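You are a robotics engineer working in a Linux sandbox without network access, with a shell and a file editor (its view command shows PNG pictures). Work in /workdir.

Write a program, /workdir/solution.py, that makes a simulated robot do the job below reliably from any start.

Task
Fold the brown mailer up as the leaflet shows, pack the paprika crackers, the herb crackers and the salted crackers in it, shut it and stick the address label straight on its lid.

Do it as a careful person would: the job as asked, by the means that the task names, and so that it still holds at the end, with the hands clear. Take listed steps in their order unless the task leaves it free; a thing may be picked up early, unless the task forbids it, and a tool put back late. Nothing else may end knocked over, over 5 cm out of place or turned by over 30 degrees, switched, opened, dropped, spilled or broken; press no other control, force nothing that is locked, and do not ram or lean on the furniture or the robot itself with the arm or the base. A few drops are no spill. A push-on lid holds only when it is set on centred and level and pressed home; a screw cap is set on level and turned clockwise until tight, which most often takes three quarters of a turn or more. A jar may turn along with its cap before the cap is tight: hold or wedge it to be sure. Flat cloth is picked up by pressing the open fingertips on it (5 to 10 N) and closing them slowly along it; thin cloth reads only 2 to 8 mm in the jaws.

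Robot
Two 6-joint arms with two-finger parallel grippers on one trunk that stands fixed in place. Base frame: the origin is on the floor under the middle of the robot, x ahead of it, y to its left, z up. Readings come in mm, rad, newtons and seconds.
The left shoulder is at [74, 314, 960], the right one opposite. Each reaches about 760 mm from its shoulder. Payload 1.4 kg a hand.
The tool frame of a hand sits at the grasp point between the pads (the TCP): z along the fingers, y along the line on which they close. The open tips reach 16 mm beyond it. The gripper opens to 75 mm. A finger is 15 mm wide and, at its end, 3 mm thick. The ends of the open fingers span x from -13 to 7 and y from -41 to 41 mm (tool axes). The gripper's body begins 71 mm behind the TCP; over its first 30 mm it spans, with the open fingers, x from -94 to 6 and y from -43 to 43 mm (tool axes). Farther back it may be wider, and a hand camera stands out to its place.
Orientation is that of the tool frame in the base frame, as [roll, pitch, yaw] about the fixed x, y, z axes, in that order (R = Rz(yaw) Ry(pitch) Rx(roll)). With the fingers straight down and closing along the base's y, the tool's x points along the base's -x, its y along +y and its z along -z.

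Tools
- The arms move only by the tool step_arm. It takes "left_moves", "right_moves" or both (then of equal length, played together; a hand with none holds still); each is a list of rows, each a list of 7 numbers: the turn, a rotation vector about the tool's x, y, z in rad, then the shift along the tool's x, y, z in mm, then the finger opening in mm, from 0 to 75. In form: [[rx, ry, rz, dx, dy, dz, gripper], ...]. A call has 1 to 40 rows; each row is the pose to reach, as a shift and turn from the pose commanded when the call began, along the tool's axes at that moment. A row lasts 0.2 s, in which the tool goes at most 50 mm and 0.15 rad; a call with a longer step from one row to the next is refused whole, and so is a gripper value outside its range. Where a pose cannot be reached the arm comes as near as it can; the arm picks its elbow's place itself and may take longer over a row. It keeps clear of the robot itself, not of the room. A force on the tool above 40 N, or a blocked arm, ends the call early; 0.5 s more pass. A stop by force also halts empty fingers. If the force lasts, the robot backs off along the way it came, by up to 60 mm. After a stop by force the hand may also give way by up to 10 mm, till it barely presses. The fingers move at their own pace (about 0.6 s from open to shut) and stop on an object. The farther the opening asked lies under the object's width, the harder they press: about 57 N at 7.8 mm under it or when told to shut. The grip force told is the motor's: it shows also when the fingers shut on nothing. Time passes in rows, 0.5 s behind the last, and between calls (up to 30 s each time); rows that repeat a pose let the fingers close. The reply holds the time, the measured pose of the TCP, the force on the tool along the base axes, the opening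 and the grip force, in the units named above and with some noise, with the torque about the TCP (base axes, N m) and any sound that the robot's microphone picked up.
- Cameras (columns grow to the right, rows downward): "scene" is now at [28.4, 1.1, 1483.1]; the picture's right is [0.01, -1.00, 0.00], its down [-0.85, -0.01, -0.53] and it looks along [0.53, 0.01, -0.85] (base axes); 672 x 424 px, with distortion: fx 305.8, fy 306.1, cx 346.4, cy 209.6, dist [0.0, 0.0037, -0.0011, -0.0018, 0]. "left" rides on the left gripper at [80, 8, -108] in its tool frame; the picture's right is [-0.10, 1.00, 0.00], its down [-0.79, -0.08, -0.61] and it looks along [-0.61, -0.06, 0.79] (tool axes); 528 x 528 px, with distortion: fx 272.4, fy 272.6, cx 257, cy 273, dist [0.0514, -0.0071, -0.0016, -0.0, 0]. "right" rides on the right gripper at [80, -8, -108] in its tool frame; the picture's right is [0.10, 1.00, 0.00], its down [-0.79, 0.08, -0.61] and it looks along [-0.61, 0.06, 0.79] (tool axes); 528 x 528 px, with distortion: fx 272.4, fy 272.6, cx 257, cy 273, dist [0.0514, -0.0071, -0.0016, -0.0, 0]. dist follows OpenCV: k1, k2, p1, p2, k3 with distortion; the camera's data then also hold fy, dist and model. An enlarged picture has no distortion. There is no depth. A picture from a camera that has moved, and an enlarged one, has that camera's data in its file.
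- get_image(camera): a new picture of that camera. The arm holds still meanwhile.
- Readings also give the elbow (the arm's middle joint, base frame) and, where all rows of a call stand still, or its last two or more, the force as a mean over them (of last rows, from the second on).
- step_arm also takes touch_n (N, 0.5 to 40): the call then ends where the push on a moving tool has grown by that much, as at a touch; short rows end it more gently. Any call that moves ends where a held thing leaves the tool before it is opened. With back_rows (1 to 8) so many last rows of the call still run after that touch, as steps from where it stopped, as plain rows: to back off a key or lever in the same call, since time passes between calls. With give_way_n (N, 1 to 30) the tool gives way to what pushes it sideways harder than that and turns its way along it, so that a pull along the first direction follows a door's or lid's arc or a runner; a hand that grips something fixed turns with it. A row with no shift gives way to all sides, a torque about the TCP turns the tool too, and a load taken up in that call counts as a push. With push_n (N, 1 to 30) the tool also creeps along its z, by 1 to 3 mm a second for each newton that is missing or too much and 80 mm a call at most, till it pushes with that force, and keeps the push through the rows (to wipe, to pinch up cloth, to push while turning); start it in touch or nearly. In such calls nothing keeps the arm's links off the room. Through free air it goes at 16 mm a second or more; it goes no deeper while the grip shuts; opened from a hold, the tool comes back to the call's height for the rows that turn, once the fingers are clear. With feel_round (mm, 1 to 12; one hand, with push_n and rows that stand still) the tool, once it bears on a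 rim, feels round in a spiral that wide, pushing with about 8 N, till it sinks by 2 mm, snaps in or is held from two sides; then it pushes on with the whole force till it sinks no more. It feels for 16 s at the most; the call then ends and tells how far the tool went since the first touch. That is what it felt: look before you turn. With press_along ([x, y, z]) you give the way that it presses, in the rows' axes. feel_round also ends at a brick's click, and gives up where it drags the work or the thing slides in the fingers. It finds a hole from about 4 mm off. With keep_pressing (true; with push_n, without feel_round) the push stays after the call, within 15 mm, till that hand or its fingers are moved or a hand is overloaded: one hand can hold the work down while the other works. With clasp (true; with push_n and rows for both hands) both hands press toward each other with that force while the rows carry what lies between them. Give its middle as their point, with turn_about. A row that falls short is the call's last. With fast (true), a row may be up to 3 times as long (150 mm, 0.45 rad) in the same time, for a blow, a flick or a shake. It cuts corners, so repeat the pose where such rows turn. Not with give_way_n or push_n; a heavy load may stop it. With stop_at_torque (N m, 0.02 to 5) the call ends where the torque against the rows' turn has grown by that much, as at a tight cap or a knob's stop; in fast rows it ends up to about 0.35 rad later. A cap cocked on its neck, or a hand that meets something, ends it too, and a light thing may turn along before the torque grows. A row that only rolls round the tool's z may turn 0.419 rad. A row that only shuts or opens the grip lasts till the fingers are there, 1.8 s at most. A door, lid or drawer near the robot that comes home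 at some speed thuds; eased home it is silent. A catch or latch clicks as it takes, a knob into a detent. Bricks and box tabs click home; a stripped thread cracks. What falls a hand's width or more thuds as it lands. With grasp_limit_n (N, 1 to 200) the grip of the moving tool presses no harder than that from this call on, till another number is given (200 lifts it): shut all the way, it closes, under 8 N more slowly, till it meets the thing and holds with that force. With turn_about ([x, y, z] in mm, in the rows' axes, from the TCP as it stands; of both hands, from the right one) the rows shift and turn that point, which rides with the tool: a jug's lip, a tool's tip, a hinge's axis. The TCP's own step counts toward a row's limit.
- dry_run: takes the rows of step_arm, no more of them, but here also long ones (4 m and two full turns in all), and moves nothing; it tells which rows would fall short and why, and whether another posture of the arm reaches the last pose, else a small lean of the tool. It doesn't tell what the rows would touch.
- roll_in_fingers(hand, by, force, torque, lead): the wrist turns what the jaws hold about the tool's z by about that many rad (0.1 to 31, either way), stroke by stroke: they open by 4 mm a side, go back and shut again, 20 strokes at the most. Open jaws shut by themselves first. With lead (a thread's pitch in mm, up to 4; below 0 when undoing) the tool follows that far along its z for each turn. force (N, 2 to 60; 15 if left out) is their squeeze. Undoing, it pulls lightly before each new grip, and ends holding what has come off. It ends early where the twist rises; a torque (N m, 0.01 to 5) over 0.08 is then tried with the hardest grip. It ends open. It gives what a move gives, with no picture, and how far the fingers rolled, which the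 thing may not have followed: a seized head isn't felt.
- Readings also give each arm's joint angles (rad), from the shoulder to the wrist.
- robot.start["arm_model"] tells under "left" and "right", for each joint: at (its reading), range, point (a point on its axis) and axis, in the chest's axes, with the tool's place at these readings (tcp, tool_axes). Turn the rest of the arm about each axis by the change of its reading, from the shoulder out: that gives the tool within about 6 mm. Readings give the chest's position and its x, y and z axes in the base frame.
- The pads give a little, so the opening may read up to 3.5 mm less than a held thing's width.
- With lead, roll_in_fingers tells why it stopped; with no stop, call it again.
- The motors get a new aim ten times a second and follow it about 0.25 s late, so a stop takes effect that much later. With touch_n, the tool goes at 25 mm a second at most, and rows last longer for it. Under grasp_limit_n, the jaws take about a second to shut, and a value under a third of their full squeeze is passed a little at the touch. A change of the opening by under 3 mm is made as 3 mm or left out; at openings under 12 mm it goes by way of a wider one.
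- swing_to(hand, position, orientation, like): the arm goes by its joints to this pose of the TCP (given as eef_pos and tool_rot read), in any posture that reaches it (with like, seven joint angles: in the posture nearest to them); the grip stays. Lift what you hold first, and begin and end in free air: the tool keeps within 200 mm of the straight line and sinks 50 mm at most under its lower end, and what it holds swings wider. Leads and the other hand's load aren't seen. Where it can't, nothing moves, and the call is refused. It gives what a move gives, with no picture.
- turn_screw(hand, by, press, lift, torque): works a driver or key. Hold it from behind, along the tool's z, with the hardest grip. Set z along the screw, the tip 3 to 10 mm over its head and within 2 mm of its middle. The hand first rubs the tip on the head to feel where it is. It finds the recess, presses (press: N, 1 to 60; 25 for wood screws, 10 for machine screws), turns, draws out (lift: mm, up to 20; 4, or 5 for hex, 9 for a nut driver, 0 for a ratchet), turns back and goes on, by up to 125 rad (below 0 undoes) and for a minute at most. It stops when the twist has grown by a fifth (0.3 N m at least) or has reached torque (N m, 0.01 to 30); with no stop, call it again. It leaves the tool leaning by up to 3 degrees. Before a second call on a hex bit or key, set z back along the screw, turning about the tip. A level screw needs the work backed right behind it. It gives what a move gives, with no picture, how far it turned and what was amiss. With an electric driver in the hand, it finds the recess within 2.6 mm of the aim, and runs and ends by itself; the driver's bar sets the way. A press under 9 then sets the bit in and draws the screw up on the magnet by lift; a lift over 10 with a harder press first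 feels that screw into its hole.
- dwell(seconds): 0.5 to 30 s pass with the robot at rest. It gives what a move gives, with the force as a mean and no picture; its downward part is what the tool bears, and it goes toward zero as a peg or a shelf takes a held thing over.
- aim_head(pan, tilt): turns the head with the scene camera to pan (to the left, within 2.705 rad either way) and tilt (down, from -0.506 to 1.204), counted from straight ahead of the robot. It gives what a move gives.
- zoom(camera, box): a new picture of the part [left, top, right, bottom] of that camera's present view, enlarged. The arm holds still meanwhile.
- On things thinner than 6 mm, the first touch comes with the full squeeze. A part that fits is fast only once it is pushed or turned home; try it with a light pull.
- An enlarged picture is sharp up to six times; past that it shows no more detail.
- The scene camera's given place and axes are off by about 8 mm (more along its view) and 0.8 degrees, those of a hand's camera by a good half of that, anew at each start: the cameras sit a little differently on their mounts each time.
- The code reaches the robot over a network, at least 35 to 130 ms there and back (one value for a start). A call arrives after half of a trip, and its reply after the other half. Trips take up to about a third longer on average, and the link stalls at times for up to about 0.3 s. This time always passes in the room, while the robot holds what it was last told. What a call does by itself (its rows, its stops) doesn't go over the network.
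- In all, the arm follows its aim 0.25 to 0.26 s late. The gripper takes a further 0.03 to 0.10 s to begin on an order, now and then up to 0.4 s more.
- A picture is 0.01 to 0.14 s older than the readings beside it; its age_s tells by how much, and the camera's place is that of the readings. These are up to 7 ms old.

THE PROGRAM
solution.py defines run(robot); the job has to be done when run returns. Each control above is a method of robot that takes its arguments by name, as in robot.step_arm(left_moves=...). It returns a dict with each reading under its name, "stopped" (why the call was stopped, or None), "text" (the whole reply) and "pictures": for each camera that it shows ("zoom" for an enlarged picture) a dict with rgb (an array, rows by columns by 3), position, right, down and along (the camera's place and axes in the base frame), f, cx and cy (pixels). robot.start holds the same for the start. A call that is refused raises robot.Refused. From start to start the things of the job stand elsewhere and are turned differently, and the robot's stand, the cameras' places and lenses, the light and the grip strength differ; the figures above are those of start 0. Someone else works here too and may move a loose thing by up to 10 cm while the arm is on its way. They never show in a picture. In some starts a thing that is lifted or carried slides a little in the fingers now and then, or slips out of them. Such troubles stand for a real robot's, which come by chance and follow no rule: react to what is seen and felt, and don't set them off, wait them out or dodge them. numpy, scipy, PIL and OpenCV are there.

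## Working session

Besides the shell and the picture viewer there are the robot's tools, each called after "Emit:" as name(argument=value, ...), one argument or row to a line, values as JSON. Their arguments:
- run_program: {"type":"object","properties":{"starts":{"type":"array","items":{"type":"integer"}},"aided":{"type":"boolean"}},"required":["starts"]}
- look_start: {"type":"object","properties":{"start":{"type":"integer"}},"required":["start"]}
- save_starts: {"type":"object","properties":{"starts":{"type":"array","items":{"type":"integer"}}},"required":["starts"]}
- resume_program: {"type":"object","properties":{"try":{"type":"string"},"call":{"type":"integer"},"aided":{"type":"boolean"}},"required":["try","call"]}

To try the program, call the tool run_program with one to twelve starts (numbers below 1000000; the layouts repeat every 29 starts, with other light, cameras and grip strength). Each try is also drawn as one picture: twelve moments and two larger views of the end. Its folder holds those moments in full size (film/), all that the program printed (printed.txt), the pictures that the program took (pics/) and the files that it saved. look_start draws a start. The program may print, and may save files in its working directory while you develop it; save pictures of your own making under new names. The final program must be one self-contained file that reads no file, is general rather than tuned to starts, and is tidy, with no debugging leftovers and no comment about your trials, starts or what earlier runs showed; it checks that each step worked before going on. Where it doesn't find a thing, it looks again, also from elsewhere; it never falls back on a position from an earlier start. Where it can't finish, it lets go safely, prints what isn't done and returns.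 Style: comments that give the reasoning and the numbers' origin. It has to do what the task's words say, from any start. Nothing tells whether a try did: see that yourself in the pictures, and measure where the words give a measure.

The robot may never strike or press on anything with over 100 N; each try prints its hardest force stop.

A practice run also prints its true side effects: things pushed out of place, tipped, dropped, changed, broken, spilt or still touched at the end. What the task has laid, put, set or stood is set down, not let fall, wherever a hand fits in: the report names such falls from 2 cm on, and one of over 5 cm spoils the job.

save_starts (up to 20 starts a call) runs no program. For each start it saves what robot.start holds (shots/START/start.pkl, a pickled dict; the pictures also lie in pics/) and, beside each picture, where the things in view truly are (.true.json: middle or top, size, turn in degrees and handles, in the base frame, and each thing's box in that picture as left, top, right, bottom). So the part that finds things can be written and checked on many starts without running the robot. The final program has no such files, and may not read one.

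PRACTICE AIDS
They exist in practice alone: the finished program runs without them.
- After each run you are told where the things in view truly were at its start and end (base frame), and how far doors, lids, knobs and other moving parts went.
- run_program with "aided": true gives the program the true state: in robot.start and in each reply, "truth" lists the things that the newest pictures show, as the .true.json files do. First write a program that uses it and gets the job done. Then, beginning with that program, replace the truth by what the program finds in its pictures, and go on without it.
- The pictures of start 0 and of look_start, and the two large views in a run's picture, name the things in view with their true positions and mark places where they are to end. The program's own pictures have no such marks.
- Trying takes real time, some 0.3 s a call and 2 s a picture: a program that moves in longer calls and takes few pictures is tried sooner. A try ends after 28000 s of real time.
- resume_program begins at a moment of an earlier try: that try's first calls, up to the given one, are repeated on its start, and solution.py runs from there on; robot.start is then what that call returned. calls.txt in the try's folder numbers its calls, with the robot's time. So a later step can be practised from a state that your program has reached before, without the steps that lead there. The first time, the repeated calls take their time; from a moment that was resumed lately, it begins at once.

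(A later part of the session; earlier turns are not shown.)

View /workdir/pics/a.png

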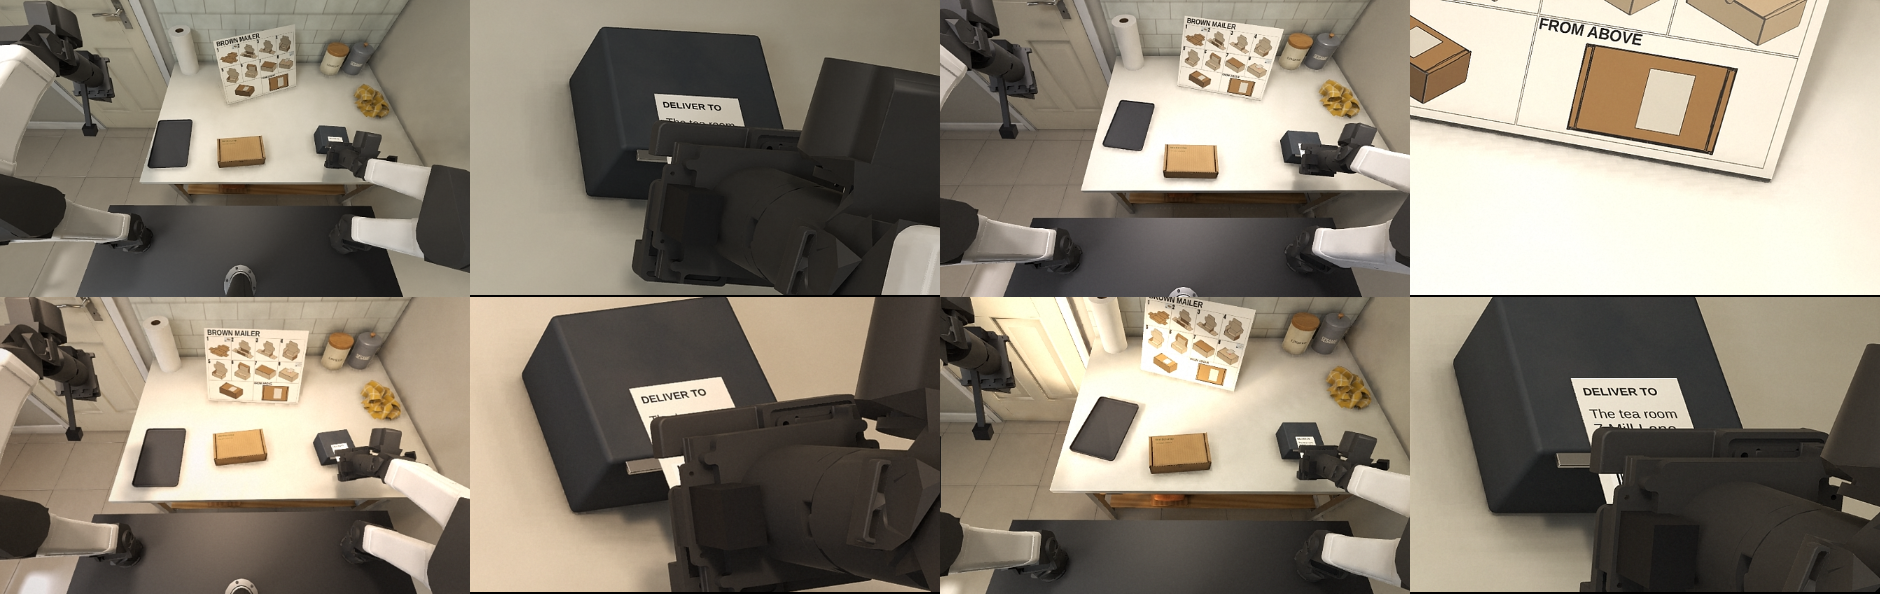

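```bash
cd /workdir && wc -l m/*.py && cat m/a_geom.py m/b_mailer.py
```

```text
   227 m/a_geom.py
    99 m/b_mailer.py
   380 m/c_motion.py
   167 m/d_vision.py
   176 m/e_calib.py
   140 m/f_plan.py
   254 m/g_walls.py
   267 m/h_sides.py
   374 m/i_pack.py
   197 m/j_track.py
   308 m/k_job.py
    29 m/x_collect.py
   156 m/x_dev.py
  2774 total
"""Fold the brown mailer, pack the three cracker boxes, shut it and label it.

The arms are soft and their readings are a few degrees off, so the program first
calibrates both arms and all cameras against the flat blank, whose shape it knows.
From then on it follows the mailer by fitting a folding model to enlarged scene
pictures, and gives every move in the mailer's own frame. Creased card springs back
by about half of its furthest fold, so most creases are bent well past their goal.

Units are mm, newtons and degrees; joint angles are in rad.
"""
import re
from collections import namedtuple
from contextlib import suppress
from functools import partial

import cv2
import numpy as np
from scipy.optimize import least_squares
from scipy.sparse.csgraph import dijkstra
from scipy.spatial.transform import Rotation


class Trouble(Exception):
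    """A step did not work out; the hands let go and it may be tried again."""


# ------------------------------------------------------------------ geometry

X, Y, Z = np.eye(3)
SIDE = {'left': 1, 'right': -1}
DOWN = np.diag([-1.0, 1.0, -1.0])  # fingers down, closing along y, camera toward the robot


def other(hand):
    return 'left' if hand == 'right' else 'right'


def sin(deg):
    return np.sin(np.radians(deg))


def cos(deg):
    return np.cos(np.radians(deg))


def norm(v):
    return np.linalg.norm(v, axis=-1)


def unit(v):
    v = np.asarray(v, float)
    return v / norm(v)[..., None]


def transposed(R):
    return np.swapaxes(R, -1, -2)


def exp_rot(v):
    """Matrices of rotation vectors (rad)."""
    v = np.asarray(v, float)
    return Rotation.from_rotvec(v.reshape(-1, 3)).as_matrix().reshape(v.shape[:-1] + (3, 3))


def log_rot(R):
    """Rotation vectors (rad) of matrices."""
    return Rotation.from_matrix(R.reshape(-1, 3, 3)).as_rotvec().reshape(R.shape[:-1])


def rot(axis, deg):
    return exp_rot(unit(axis) * np.radians(deg)[..., None])


def frame(z, y):
    """Tool axes with the fingers along z, closing as nearly along y as they can."""
    z = unit(z)
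    x = unit(np.cross(y, z))
    return np.stack([x, np.cross(z, x), z], -1)


def apply(R, v):
    return (R @ v[..., None])[..., 0]


def leaning(toward, tilt, spin):
    """Fingers down, spun about the vertical, the hand then leant over toward an azimuth."""
    return rot(Z, toward) @ rot(Y, tilt) @ rot(Z, spin - toward) @ DOWN


def grid(*values):
    """All combinations of the values, one a row."""
    return np.stack(np.meshgrid(*values), -1).reshape(-1, len(values)).astype(float)


def newton_step(misses, size, scale, firm=0):
    """One Gauss-Newton step on `misses`, which takes a batch of steps. Misses far beyond `scale` count
    for little, but for the last `firm` ones. Returns the step, the misses left, and the normal matrix."""
    batch = misses(np.vstack([np.zeros(size), 0.01 * np.eye(size)]))
    slopes, step = (batch[1:] - batch[0]).T / 0.01, np.zeros(size)
    scale = np.r_[np.full(len(slopes) - firm, scale), np.full(firm, np.inf)]
    for _ in range(6):
        weighted = slopes.T / (1 + ((batch[0] + slopes @ step) / scale) ** 2)
        step = -np.linalg.solve(weighted @ slopes, weighted @ batch[0])
    return step, batch[0] + slopes @ step, weighted @ slopes


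# A block is an obstacle: its middle, its axes and its half sizes.
Block = namedtuple('Block', 'centre axes half')


def block_gap(points, block):
    """Signed distance from points to a block."""
    d = np.abs((points - block.centre) @ block.axes) - block.half
    return norm(np.maximum(d, 0)) + np.minimum(d.max(-1), 0)


# ------------------------------------------------------------------ the arms

# Link sizes and joint ranges are those of robot.start["arm_model"]. The joints are
# counted alike on both sides: yaw, shoulder, elbow, wrist pitch, wrist yaw, roll.
# The program's own tool point is the middle between the fingertips, 16 mm past the TCP.
TIP = 16.0
UPPER_ARM, FOREARM, WRIST, HAND = 264.0, np.array([245.0, 0, 60]), 74.0, np.array([44.0, 0, 166.3 + TIP])
AHEAD = np.array([[0, 0, 1.0], [0, 1, 0], [-1, 0, 0]])
LOWEST = np.array([-2.5, -1.54, -1.535, -1.536, -1.536, -2.06])
HIGHEST = np.array([2.5, 2.06, 1.48, 1.536, 1.536, 2.06])
TRUNK = Block(np.array([0, 0, 500.0]), np.eye(3), np.array([166, 700, 360.0]))  # the arms refuse to enter it


def shoulder(side):
    return np.array([60, 300.0 * side, 960])


def forward(side, q):
    """Fingertip point, tool axes, and a point and an axis of each joint."""
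    q = np.asarray(q, float)
    R0 = exp_rot(Z * q[..., 0:1])
    R1 = R0 @ exp_rot(Y * q[..., 1:2])
    R2 = R1 @ exp_rot(Y * q[..., 2:3])
    R3 = R2 @ exp_rot(Y * q[..., 3:4])
    R = R3 @ exp_rot(Z * q[..., 4:5]) @ exp_rot(X * q[..., 5:6]) @ AHEAD
    p1 = shoulder(side) + 20 * R0[..., 0]
    p2 = p1 + UPPER_ARM * R1[..., 2]
    p3 = p2 + R2 @ FOREARM
    p4 = p3 + WRIST * R3[..., 0]
    points = np.stack([p1 - 20 * R0[..., 0], p1, p2, p3, p4, p4], -2)
    axes = np.stack([R0[..., 2], R0[..., 1], R0[..., 1], R0[..., 1], R3[..., 2], R[..., 2]], -2)
    return p4 + R @ HAND, R, points, axes


def inverse(side, P, R):
    """Joint angles for a fingertip pose, and how far (rad) they stay from the nearest limit."""
    W = P - R @ HAND - shoulder(side)
    yaw = np.arctan2(W[..., 1], W[..., 0])
    L = exp_rot(-Z * yaw[..., None]) @ R
    pitch = (np.arctan2(-L[..., 2, 2], L[..., 0, 2]) + 1.8) % (2 * np.pi) - 1.8
    swing = np.arcsin(np.clip(L[..., 1, 2], -1, 1))
    T = exp_rot(-Z * swing[..., None]) @ exp_rot(-Y * pitch[..., None]) @ L
    out = np.hypot(W[..., 0], W[..., 1]) - 20 - WRIST * np.cos(pitch)
    up = W[..., 2] + WRIST * np.sin(pitch)
    fore = norm(FOREARM)
    stretch = (out ** 2 + up ** 2 - UPPER_ARM ** 2 - fore ** 2) / (2 * UPPER_ARM * fore)
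    bend = np.arccos(np.clip(stretch, -1, 1))
    lift = np.arctan2(out, up) - np.arctan2(fore * np.sin(bend), UPPER_ARM + fore * np.cos(bend))
    elbow = bend - np.arctan2(FOREARM[0], FOREARM[2])
    q = np.stack([yaw, lift, elbow, pitch - lift - elbow, swing, np.arctan2(T[..., 2, 1], T[..., 1, 1])], -1)
    room = np.minimum(q - LOWEST, HIGHEST - q).min(-1)
    return q, np.minimum(room, np.minimum(bend - 0.3, (0.98 - stretch) * 5))  # a straight elbow is a limit too


def robot_joints(side, q):
    """The seven angles by which the robot itself names this posture."""
    return [-side * q[0], q[1], 0.0, q[2] + np.pi / 2, q[3], np.pi / 2 + side * q[4], -side * q[5]]


def weight_torque(side, q):
    """Torque (N m) of the arm's own weight on each joint, from rough link masses."""
    P, R, points, axes = forward(side, q)
    middles = np.concatenate([(points[..., 1:4, :] + points[..., 2:5, :]) / 2, points[..., 4:5, :],
                              (P + R @ [-44, 0, -101])[..., None, :]], -2)
    borne = np.triu(np.ones((6, 5)), -1) * [1.5, 1.0, 0.45, 0.4, 0.7]
    lever = borne @ middles - borne.sum(1)[:, None] * points
    return (np.cross(lever, -9.81e-3 * Z) * axes).sum(-1)


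# The hand as points and balls (x, y, z, radius) from the fingertips, measured in the scene
# camera's pictures. A finger is a wedge that widens toward -x; its y counts from the pad.
FINGER = np.array([(7, 0, z, 0) for z in np.linspace(0, -71, 6)]
                  + [(-6, 0, 0, 0), (-25, 0, -24, 0), (-47, 0, -46, 0), (-68, 0, -64, 0), (-94, 0, -73, 0),
                     (7, 3, 0, 0), (-6, 3, 0, 0), (7, 4.5, -15, 0), (-15, 4.5, -12, 0), (7, 6.5, -30, 0),
                     (-30, 6.5, -30, 0), (7, 15, -51, 0), (-52, 15, -51, 0)]
                  + [(x, 25, -72, 0) for x in np.linspace(7, -94, 5)], float)
PALM = np.array([(x, y, -95, 9) for x in (-86, -65, -44, -23, -2) for y in (-37, -12, 12, 37)]
                + [(-44, 0, z, 30) for z in (-126, -151, -176, -201)]
                + [(x, 0, -136, 8) for x in (0, 20, 40, 60)] + [(80, 0, -128, 14)], float)
RADII = np.r_[np.zeros(2 * len(FINGER)), PALM[:, 3], 33, 33, 34, 34, [40] * 5]
FEW = np.r_[0, 5, 10, 20, 23, len(FINGER) + np.array([0, 5, 10, 20, 23]), 2 * len(FINGER):len(RADII)]
NEAR_TIP = np.r_[np.tile(norm(FINGER[:, :3]) < 35, 2), np.zeros(len(RADII) - 2 * len(FINGER), bool)]


def arm_balls(side, q, opening):
    """Middles of the balls (see RADII) that make up fingers, palm, wrist and forearm."""
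    P, R, points, axes = forward(side, q)
    finger = FINGER[:, :3] + Y * np.asarray(opening)[..., None, None] / 2
    palm = np.broadcast_to(PALM[:, :3], finger.shape[:-2] + (len(PALM), 3))
    hand = P[..., None, :] + np.concatenate([finger, finger * [1, -1, 1], palm], -2) @ transposed(R)
    elbow, bend, wrist = (points[..., k, :] for k in (2, 3, 4))
    arm = ([wrist + axes[..., 4, :] * k for k in (47, 70)] + [bend, (bend + wrist) / 2]
           + [bend + (elbow - bend) * k for k in (0.12, 0.3, 0.5, 0.7, 1)])
    return np.concatenate([hand, np.stack(arm, -2)], -2)


def hand_gap(P, R, opening, points):
    """Rough distance from a hand to the nearest of some points; each part is cut out by planes."""
    local = ((points - P[..., None, :]) @ R).astype(np.float32)
    x, y, z = local[..., 0], np.abs(local[..., 1]), local[..., 2]
    out = y - opening / 2
    parts = [(-out, z, -46 - z, x - 7, (-x - 6) * 0.746 + z * 0.665, (out - 3) * 0.98 + z * 0.2),  # finger's end
             (-out, z + 46, -87 - z, x - 7, -x - 95, (-x - 47) * 0.5 + (z + 46) * 0.867, out - 25,
              (out - 13) * 0.9 + (z + 46) * 0.43),  # finger's root
             (x - 7, -x - 95, y - 46, z + 87, -104 - z),  # rail
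             (np.hypot(x + 44, y) - 30, z + 104, -215 - z),  # motor
             (np.abs(x - 80) - 15, y - 22, np.abs(z + 124) - 16),  # camera
             (x - 70, -x - 15, y - 9, np.abs(z + 136) - 8)]  # its stem
    return np.min([np.maximum.reduce(part) for part in parts], 0).min(-1)


# ------------------------------------------------------------------ the mailer

# The mailer's frame: origin on the table under the middle of the base, x toward the lid,
# y to the left. All sizes were measured in pictures of the flat blank.
CARD = 2.8  # thickness; the creases lie in the card's middle plane
WALL_X, SIDE_Y, LID_X, TUCK_X = 56.5, 98.2, 114.5, 223.7  # where the main creases run on the blank

# A panel hangs on its parent by a crease through `crease`, and lies in direction `away` from it.
Panel = namedtuple('Panel', 'parent crease away outline')


def rectangle(x0, x1, y0, y1):
    return [(x0, y0), (x1, y0), (x1, y1), (x0, y1)]


def with_mirror(half):
    return half + [(x, -y) for x, y in half[::-1] if y]


def make_panels():
    panels = {
        'base': Panel(None, None, None, rectangle(-WALL_X, WALL_X, -SIDE_Y, SIDE_Y)),
        'front': Panel('base', (-WALL_X, 0), (-1, 0), with_mirror(
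            [(-WALL_X, 95.5), (-114, 95.5), (-114, 10.5), (-108.6, 9), (-104.9, 5.2), (-103.5, 0)])),
        'back': Panel('base', (WALL_X, 0), (1, 0), rectangle(WALL_X, LID_X, -95.5, 95.5)),
        'lid': Panel('back', (LID_X, 0), (1, 0), rectangle(LID_X, TUCK_X, -87.7, 87.7)),
        'tuck': Panel('lid', (TUCK_X, 0), (1, 0), with_mirror(
            [(TUCK_X, -82.2), (254.5, -82.2), (262.5, -80.6), (269.3, -76), (273.9, -69.2), (275.5, -61)]))}
    ear = [(59.3, 94.8), (112, 94.8), (110.3, 123.4), (96.3, 147.7), (62.8, 147.7), (59.3, 144.5)]
    inner = [(-53.5, 163), (53.5, 163), (50.8, 219.6), (40.5, 219.6), (38.5, 222.5), (20, 222.5), (18, 219.6),
             (-18, 219.6), (-20, 222.5), (-38.5, 222.5), (-40.5, 219.6), (-50.8, 219.6)]
    wing = [(117, 86), (217.2, 86), (200.3, 136.1), (163.5, 136.1), (147.8, 126.4), (131.3, 113.3), (123.5, 105),
            (117, 96)]
    for hand, s in SIDE.items():
        for name, parent, crease, outline, flip in (
                ('front ear', 'front', 94.8, ear, -1), ('back ear', 'back', 94.8, ear, 1),
                ('outer', 'base', SIDE_Y, rectangle(-58, 58, SIDE_Y, 156.3), 1),
                ('top', hand + ' outer', 156.3, rectangle(-54, 54, 156.3, 163), 1),
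                ('inner', hand + ' top', 163, inner, 1), ('wing', 'lid', 86, wing, 1)):
            panels[f'{hand} {name}'] = Panel(parent, (0, s * crease), (0, s),
                                             [(flip * x, s * y) for x, y in outline][::flip * s])
    return panels


PANELS = make_panels()  # outlines run anticlockwise
BLANK = np.array(with_mirror([
    (-103.5, 0), (-104.9, 5.2), (-108.6, 9), (-114, 10.5), (-114, 95.5), (-112, 96), (-110.3, 123.4),
    (-96.3, 147.7), (-62.8, 147.7), (-59.3, 144.5), (-58, 144.5), (-58, 157.3), (-53.5, 157.3), (-50.8, 219.6),
    (-40.5, 219.6), (-38.5, 222.5), (-20, 222.5), (-18, 219.6), (18, 219.6), (20, 222.5), (38.5, 222.5),
    (40.5, 219.6), (50.8, 219.6), (53.5, 157.3), (58, 157.3), (58, 144.5), (59.3, 144.5), (62.8, 147.7),
    (96.3, 147.7), (110.3, 123.4), (112, 96), (117, 96), (119.5, 99), (123.5, 105), (131.3, 113.3),
    (147.8, 126.4), (163.5, 136.1), (200.3, 136.1), (217.2, 87.7), (223.7, 87.7), (223.7, 82.2), (254.5, 82.2),
    (262.5, 80.6), (269.3, 76), (273.9, 69.2), (275.5, 61)]))[::-1]


def folded(angles):
    """For each panel the turn and shift that take its flat points (x, y, 0) to the mailer's frame."""
    tipped = rot(Y, angles.get('base', 0.0))  # the base's own angle tips it up about the back crease
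    poses = {'base': (tipped, np.array([WALL_X, 0, CARD / 2]) - WALL_X * tipped[..., 0])}
    for name, panel in PANELS.items():
        if panel.parent:
            R, t = poses[panel.parent]
            crease = np.array([*panel.crease, 0.0])
            turn = rot([panel.away[1], -panel.away[0], 0], angles.get(name, 0.0))
            poses[name] = R @ turn, t + apply(R, crease - turn @ crease)
    return poses


def edge_points(outline, step):
    """Points along the longer edges of an outline, clear of its corners, with their outward normals."""
    points, normals = [], []
    outline = np.asarray(outline, float)
    for a, b in zip(outline, np.roll(outline, -1, 0)):
        length = norm(b - a)
        if length >= 7:
            count, along = max(1, int((length - 4) / step)), (b - a) / length
            points += [[*(a + along * (2 + (length - 4) * (k + 0.5) / count)), 0] for k in range(count)]
            normals += [[along[1], -along[0], 0]] * count
    return np.array(points), np.array(normals)


def cover(outline):
    """Points on and in an outline, dense enough that no finger passes between them."""
    outline = np.array(outline, np.float32)
    low, high = outline.min(0), outline.max(0)
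    rim = [np.linspace(a, b, int(norm(b - a) / 7) + 1, endpoint=False)
           for a, b in zip(outline, np.roll(outline, -1, 0))]
    inside = [(x, y) for x in np.arange(low[0] + 7, high[0] - 3, 14) for y in np.arange(low[1] + 7, high[1] - 3, 14)
              if cv2.pointPolygonTest(outline, (float(x), float(y)), False) > 0]
    return np.pad(np.vstack(rim + inside), ((0, 0), (0, 1)))


COVER = {name: cover(panel.outline) for name, panel in PANELS.items()}


def card_points(angles, skip=()):
    return np.vstack([COVER[name] @ R.T + t for name, (R, t) in folded(angles).items() if name not in skip])
```

```bash
cd /workdir && cat m/c_motion.py
```

```text
# ------------------------------------------------------------------ moving

# A waypoint: fingertip point, tool axes, opening, and the force (N) and moment (N m) that
# the hand is to put on the card, all in the mailer's frame. None keeps what was before.
At = namedtuple('At', 'P R opening load')
# One row of a move: the joints to command, the true joints they lead to, the opening,
# on which side of its friction each joint sits (-1 to 1), and the load.
Row = namedtuple('Row', 'command q opening drag load')

# A carried thing: its name, how far it reaches from the fingertips, and the joints at which it was taken.
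Burden = namedtuple('Burden', 'name radius taken_at')

# Friction stops each joint this far short of its command, and the motors act as springs
# (N m per rad); both come from comparing commands with readings.
FRICTION = np.radians([0.12, 0.71, 0.45, 0.33, 0.41, 0.28])
BACKLASH = np.radians([0.11, 0.03, 0, 0, 0, 0.03])  # by this the true joint trails its reading as well
STIFFNESS = np.array([80.0, 80, 80, 10, 10, 10])
NO_LOAD = np.zeros(6)


def at(P=None, R=None, opening=None, force=(0, 0, 0), moment=(0, 0, 0)):
    return At(None if P is None else np.asarray(P, float), R, opening, np.r_[force, moment].astype(float))


def loaded(way, force=(0, 0, 0), moment=(0, 0, 0)):
    return at(*way[:3], force, moment)


def opened(way, opening):
    return way._replace(opening=opening)


def filled(way, last):
    return At(*(old if new is None else new for old, new in zip(last, way)))


def turned(way, R, about):
    return way._replace(P=about + R @ (way.P - about), R=R @ way.R)


def shifted(way, by):
    return way._replace(P=way.P + by)


def drawn_back(way, by, opening=None):
    return at(way.P - by * way.R[:, 2], way.R, way.opening if opening is None else opening)


def pressing(P, newtons):
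    """Bear down on P in small steps; a sudden load would trip the force stop."""
    return [at(P, force=-f * Z) for f in np.linspace(0, newtons, int(newtons / 2.5) + 2)]


def read_joints(side, P, R):
    return inverse(side, np.asarray(P) + TIP * R[:, 2], R)[0]


def park_joints(side):
    """High, and out of the scene camera's view of the table."""
    return np.radians([8 * side, -5, 0, 58, 12 * side, 0])


def tcp_poses(side, q):
    P, R, _, _ = forward(side, q)
    return P - TIP * R[..., 2], R


def joint_steps(side, q0, q1):
    """Joint angles from q0 to q1 in as few rows as step_arm's limits (50 mm, 0.15 rad) allow."""
    count = 1
    while True:
        q = np.linspace(q0, q1, count + 1)
        P, R = tcp_poses(side, q)
        over = max(norm(np.diff(P, axis=0)).max() / 48, norm(log_rot(transposed(R[:-1]) @ R[1:])).max() / 0.145,
                   np.abs(q[1] - q[0]).max() / 0.25)
        if over <= 1:
            return q[1:]
        count = max(count + 1, int(count * over))


class Arm:
    def __init__(self, side):
        self.side = side
        self.offset, self.sag, self.shift, self.tilt = np.zeros(6), np.zeros(6), np.zeros(3), np.eye(3)  # calibrated
        self.row = None  # the last row played
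        self.burden = None  # the loose thing that the hand carries
        self.lost = False  # a stop has reset the robot's command, so it is known only roughly

    @property
    def parked(self):
        return np.abs(self.row.q - park_joints(self.side)).max() < 0.1

    def error(self, q):
        """True joint angles less those read."""
        return self.offset + self.sag * weight_torque(self.side, q)

    def to_room(self, points):
        """The arm's foot sits a little off its stated place."""
        return (points - shoulder(self.side)) @ self.tilt.T + shoulder(self.side) + self.shift

    def pose(self, q):
        P, R, _, _ = forward(self.side, q)
        return self.to_room(P), self.tilt @ R

    def balls(self, q, opening):
        return self.to_room(arm_balls(self.side, q, opening))

    def solve(self, P, R):
        foot = shoulder(self.side)
        return inverse(self.side, (P - self.shift - foot) @ self.tilt + foot, self.tilt.T @ R)

    def rest_at(self, command, opening):
        self.row = Row(command, command + self.error(command), opening, np.zeros(6), NO_LOAD)

    def deflection(self, q, wrench):
        """How far the joints give way while the fingertips put this force and moment on something."""
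        P, _, points, axes = forward(self.side, q)
        torque = apply(np.cross(axes, P[..., None, :] - points), wrench[..., :3]) / 1000 + apply(axes, wrench[..., 3:])
        return torque / STIFFNESS

    def trunk_gap(self, q, opening, wrench):
        """The robot guards its trunk against the commanded pose, which under load lies well beyond the true one."""
        command = q - self.error(q) + self.deflection(q, wrench)
        return (block_gap(arm_balls(self.side, command, opening), TRUNK) - RADII).min(-1)

    def rows_to(self, last, q, opening, drag, load=NO_LOAD, wrench=NO_LOAD):
        """Rows that end truly at q; the command leads by friction and by the wrench's deflection."""
        lead = (FRICTION + BACKLASH) * drag + self.deflection(q, wrench) - self.error(q)
        command = np.clip(q + lead, LOWEST + 0.005, HIGHEST - 0.005)
        return [Row(c, q, opening, drag, load) for c in joint_steps(self.side, last.command, command)]

    def joints_for(self, P, R):
        """Inverse kinematics that, at a joint's limit, keeps the point and gives up a little of the turn."""
        q, room = self.solve(P, R)
        if room < 0.07:
            def miss(joints):
                there, axes = self.pose(joints)
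                return np.r_[there - P, 30 * log_rot(axes @ R.T)]
            low, high = LOWEST + [0, 0, 0.5, 0, 0, 0] + 0.06, HIGHEST - 0.06
            fit = least_squares(miss, np.clip(q, low + 1e-3, high - 1e-3), bounds=(low, high), max_nfev=15)
            if norm(fit.fun[:3]) > 4 or norm(fit.fun[3:]) > 30 * np.radians(14):
                raise Trouble('a pose is out of reach')
            q = fit.x
        return q


class Hands:
    """Both arms, moved in the frame of the mailer, and the room that they have to keep clear of."""

    def __init__(self, robot):
        self.robot, self.reply = robot, robot.start
        self.arms = {hand: Arm(side) for hand, side in SIDE.items()}
        for hand, arm in self.arms.items():
            arm.rest_at(self.reading(hand), self.width(hand))
        self.table_z, self.edge_x = TABLE_Z, 0.0
        self.things = {}  # obstacles, as blocks
        self.angles = dict.fromkeys(PANELS, 0.0)
        self.place = np.zeros(3)  # x, y and turn of the mailer
        self.holds = dict.fromkeys(SIDE)  # the panel that each hand grips
        self.heard = ''
        self.margin = 0.0  # extra distance to keep from the trunk

    @property
    def origin(self):
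        return np.array([*self.place[:2], self.table_z])

    @property
    def axes(self):
        return rot(Z, self.place[2])

    @property
    def edge_line(self):
        """A point of the table's edge and its direction, in the mailer's frame."""
        return self.axes[0] * (self.edge_x - self.place[0]), self.axes[1]

    def card(self):
        return card_points(self.angles)

    def reading(self, hand):
        R = Rotation.from_euler('xyz', self.reply[hand + '_tool_rot']).as_matrix()
        return read_joints(SIDE[hand], self.reply[hand + '_eef_pos'], R)

    def width(self, hand):
        return self.reply[hand + '_grip_width']

    def aim(self, hand):
        """The waypoint that the hand was last sent to, without its load."""
        arm = self.arms[hand]
        return self.waypoint(hand, arm.row.q, arm.row.opening)

    def waypoint(self, hand, q, opening):
        P, R = self.arms[hand].pose(q)
        return at(self.axes.T @ (P - self.origin), self.axes.T @ R, opening)

    def joints_for(self, hand, way):
        return self.arms[hand].joints_for(self.origin + self.axes @ way.P, self.axes @ way.R)

    def rows_along(self, hand, ways, step, turn):
        arm = self.arms[hand]
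        rows, last = [arm.row], self.aim(hand)._replace(load=arm.row.load)
        for way in ways:
            way = filled(way, last)
            twist = log_rot(last.R.T @ way.R)
            count = int(np.ceil(max(1, norm(way.P - last.P) / step, norm(twist) / turn,
                                    norm(way.load[:3] - last.load[:3]) / 5)))
            for k in np.arange(1, count + 1) / count:
                q = self.joints_for(hand, at(last.P + k * (way.P - last.P), last.R @ exp_rot(k * twist)))
                drag = np.clip(rows[-1].drag + (q - rows[-1].q) / np.radians(0.08), -1, 1)
                load = last.load + k * (way.load - last.load)
                rows += arm.rows_to(rows[-1], q, way.opening, drag, load, (load.reshape(2, 3) @ self.axes.T).ravel())
            last = way
        return rows[1:]

    def go(self, ways, step=35, turn=0.11, **options):
        """Straight lines through each hand's waypoints, at most `step` mm and `turn` rad a row."""
        self.play({hand: self.rows_along(hand, way, step, turn) for hand, way in ways.items()}, **options)

    def play(self, rows, **options):
        """Play rows for one hand or both, in as many calls as it takes."""
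        stops = 0
        while rows:
            count = max(len(r) for r in rows.values())
            rows = {hand: r + r[-1:] * (count - len(r)) for hand, r in rows.items()}
            idle = {hand: [arm.row] for hand, arm in self.arms.items() if hand not in rows}
            done = self.send({hand: r[:40] for hand, r in rows.items()}, options)
            rows = {hand: r[done:] for hand, r in rows.items() if r[done:]}
            if self.reply['stopped']:
                stops += 1
                if stops > 4:
                    raise Trouble('the move keeps being stopped')
                # After a harmless stop the hands take up their commands again, also one that only holds the work.
                rows.update({hand: r for hand, r in idle.items() if r[0].load.any()})
                for hand, (first, *rest) in rows.items():
                    lead_in = joint_steps(SIDE[hand], self.arms[hand].row.command, first.command)
                    rows[hand] = [first._replace(command=c) for c in lead_in] + rest

    def send(self, rows, options):
        """One call of step_arm; returns how many of the rows were played."""
        moves = {}
        for hand, part in rows.items():
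            P, R = tcp_poses(SIDE[hand], np.array([row.command for row in [self.arms[hand].row] + part]))
            moves[hand + '_moves'] = np.c_[log_rot(R[0].T @ R[1:]), (P[1:] - P[0]) @ R[0],
                                           np.clip([row.opening for row in part], 0, 75)].tolist()
        try:
            self.reply = self.robot.step_arm(**moves, **options)
        except self.robot.Refused as refusal:
            raise Trouble(f'a move was refused: {refusal}')
        self.heard += ' '.join(line for line in self.reply['text'].split('\n') if line.startswith('heard'))
        stop = self.reply['stopped']
        stopped_in = re.search(r'row (\d+)', stop or '')
        done = min(len(part), int(stopped_in[1])) if stopped_in else len(part)
        for hand, part in rows.items():
            self.arms[hand].row = part[done - 1]
        if stop:
            for hand in SIDE:
                self.reset(hand)
            # Card that slides between open fingers is taken for a lost load; that is harmless.
            if 'left the tool' not in stop or any(self.arms[hand].burden for hand in rows):
                raise Trouble(f'the arm was stopped: {stop}')
        elif any('out of reach' in key for key in self.reply):
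            self.fell_short([hand for hand in rows if any(f'{hand} hand out of reach' in key for key in self.reply)])
        return done

    def reset(self, hand):
        """The robot has made the hand's present pose its command."""
        self.arms[hand].rest_at(self.reading(hand), self.arms[hand].row.opening)
        self.arms[hand].lost = True

    def fell_short(self, hands):
        """The robot has held commands back from its trunk or its other arm; by a little, that does no harm."""
        self.margin += 4
        worst = max(map(self.miss, hands), default=0)
        for hand in hands:
            self.arms[hand].lost = True
            if not self.arms[hand].row.load.any():
                self.reset(hand)
        if worst > 15:
            raise Trouble('a pose is out of reach')

    def miss(self, hand):
        """How far the fingertips are from where they were sent."""
        return norm(self.waypoint(hand, self.true_joints(hand), 0).P - self.aim(hand).P)

    def carry(self, hand, place, way=None):
        """Slide the mailer to a new place, by the hand that holds it at this waypoint."""
        way, steps = way or self.aim(hand), np.linspace(self.place - place, 0, 4)[1:]
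        self.place = np.array(place)
        self.go({hand: [shifted(turned(way, rot(Z, turn), 0), [x, y, 0] @ self.axes) for x, y, turn in steps]}, 15, 0.05)

    def true_joints(self, hand):
        q = self.reading(hand)
        return q + self.arms[hand].error(q)

    def swing(self, hand, command):
        """An absolute move; after it the robot's command is known exactly again."""
        arm = self.arms[hand]
        P, R = tcp_poses(arm.side, command)
        try:
            self.reply = self.robot.swing_to(hand=hand, position=P.tolist(), like=robot_joints(arm.side, command),
                                             orientation=Rotation.from_matrix(R).as_euler('xyz').tolist())
        except self.robot.Refused as refusal:
            raise Trouble(f'a swing was refused: {refusal}')
        arm.rest_at(command, arm.row.opening)
        arm.lost = False

    def things_gap(self, balls):
        """Least distance from arm balls to what stands on the table."""
        return (np.min([block_gap(balls, block) for block in self.things.values()], 0) - RADII).min(-1)

    def clearance(self, hand, q, opening, card):
        """Least distance from an arm in postures q to the room, the other arm and points of the card."""
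        arm, second = self.arms[hand], self.arms[other(hand)]
        balls, card = arm.balls(q, opening), card @ self.axes.T + self.origin
        table = Block(np.array([self.edge_x + 400, 0, self.table_z - 40]), np.eye(3), np.array([400, 900, 43]))
        gaps = [self.things_gap(balls), (block_gap(balls, TRUNK) - RADII).min(-1) - self.margin,
                (block_gap(balls, table) - RADII)[..., ~NEAR_TIP].min(-1),  # the fingertips may touch it
                arms_gap(balls, second.balls(second.row.q, second.row.opening)), hand_gap(*arm.pose(q), opening, card),
                (norm(balls[..., -9:, None, :] - card[::5]).min(-1) - RADII[-9:]).min(-1)]  # the forearm
        if arm.burden:
            gaps.append(norm(arm.pose(q)[0][..., None, :] - card).min(-1) - arm.burden.radius)
        return np.min(gaps, 0)

    def find_way(self, hand, goal, opening):
        """Postures that lead to the goal: straight if that is clear, else over a few nearby ones."""
        side, start, card = SIDE[hand], self.arms[hand].row.q, self.card()
        along = np.linspace(0, 1, 14)[:, None]
        direct = self.clearance(hand, start + along * (goal - start), opening, card)
        if direct[1:-1].min() >= min(25, direct[0], direct[-1]) and direct[3:-3].min() > 15:
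            return [goal]
        nodes = [start, goal, park_joints(side)]
        for q in (start, goal):
            P, R, _, _ = forward(side, q)
            near = [50 * Z, -60 * R[:, 2], 120 * Z - 30 * R[:, 2], 60 * Z + 70 * side * Y, 90 * Z - 70 * X,
                    200 * Z - 60 * X]
            joints, room = inverse(side, P + np.array(near), R)
            nodes += list(joints[room > 0.07])
        nodes = np.array(nodes)
        cost = np.zeros((len(nodes), len(nodes)))
        for i, j in zip(*np.triu_indices(len(nodes), 1)):
            q = nodes[i] + along * (nodes[j] - nodes[i])
            gap = self.clearance(hand, q, opening, card[::2])
            length = norm(np.diff(forward(side, q)[0], axis=0)).sum() + 60 * np.abs(nodes[j] - nodes[i]).max()
            cost[i, j] = 20 + length * (1 + np.mean(np.maximum(0, 25 - gap) ** 2) / 15 + 50 * (gap[1:-1].min() < 3))
        onward = dijkstra(cost, directed=False, indices=1, return_predecessors=True)[1]
        way = [onward[0]]
        while way[-1] != 1:
            way.append(onward[way[-1]])
        return nodes[way]

    def transit_rows(self, hand, way):
        arm = self.arms[hand]
        goal = park_joints(arm.side) if way is None else self.joints_for(hand, way)
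        opening = arm.row.opening if way is None or way.opening is None else way.opening
        rows = [arm.row]
        postures = self.find_way(hand, goal, max(opening, arm.row.opening))
        for k, q in enumerate(postures):
            rows += arm.rows_to(rows[-1], q, opening if k >= len(postures) - 2 else arm.row.opening,
                                np.sign(q - rows[-1].q))
        return rows[1:]

    def move(self, hand, way=None):
        """Bring a hand through free air to a waypoint, or with none to its parking place."""
        arm = self.arms[hand]
        self.play({hand: self.transit_rows(hand, way)})
        if arm.lost:
            with suppress(Trouble):  # the next transit tries again
                self.swing(hand, arm.row.command)

    def park(self):
        for hand, arm in self.arms.items():
            if arm.lost or not arm.parked:
                self.move(hand)


def arms_gap(one, two):
    """Distance between two arms, less 10 mm for the corners that their balls leave out."""
    gaps = norm(one[..., FEW, None, :] - two[..., None, FEW, :]) - RADII[FEW, None] - RADII[FEW]
    return gaps.min((-1, -2)) - 10
```

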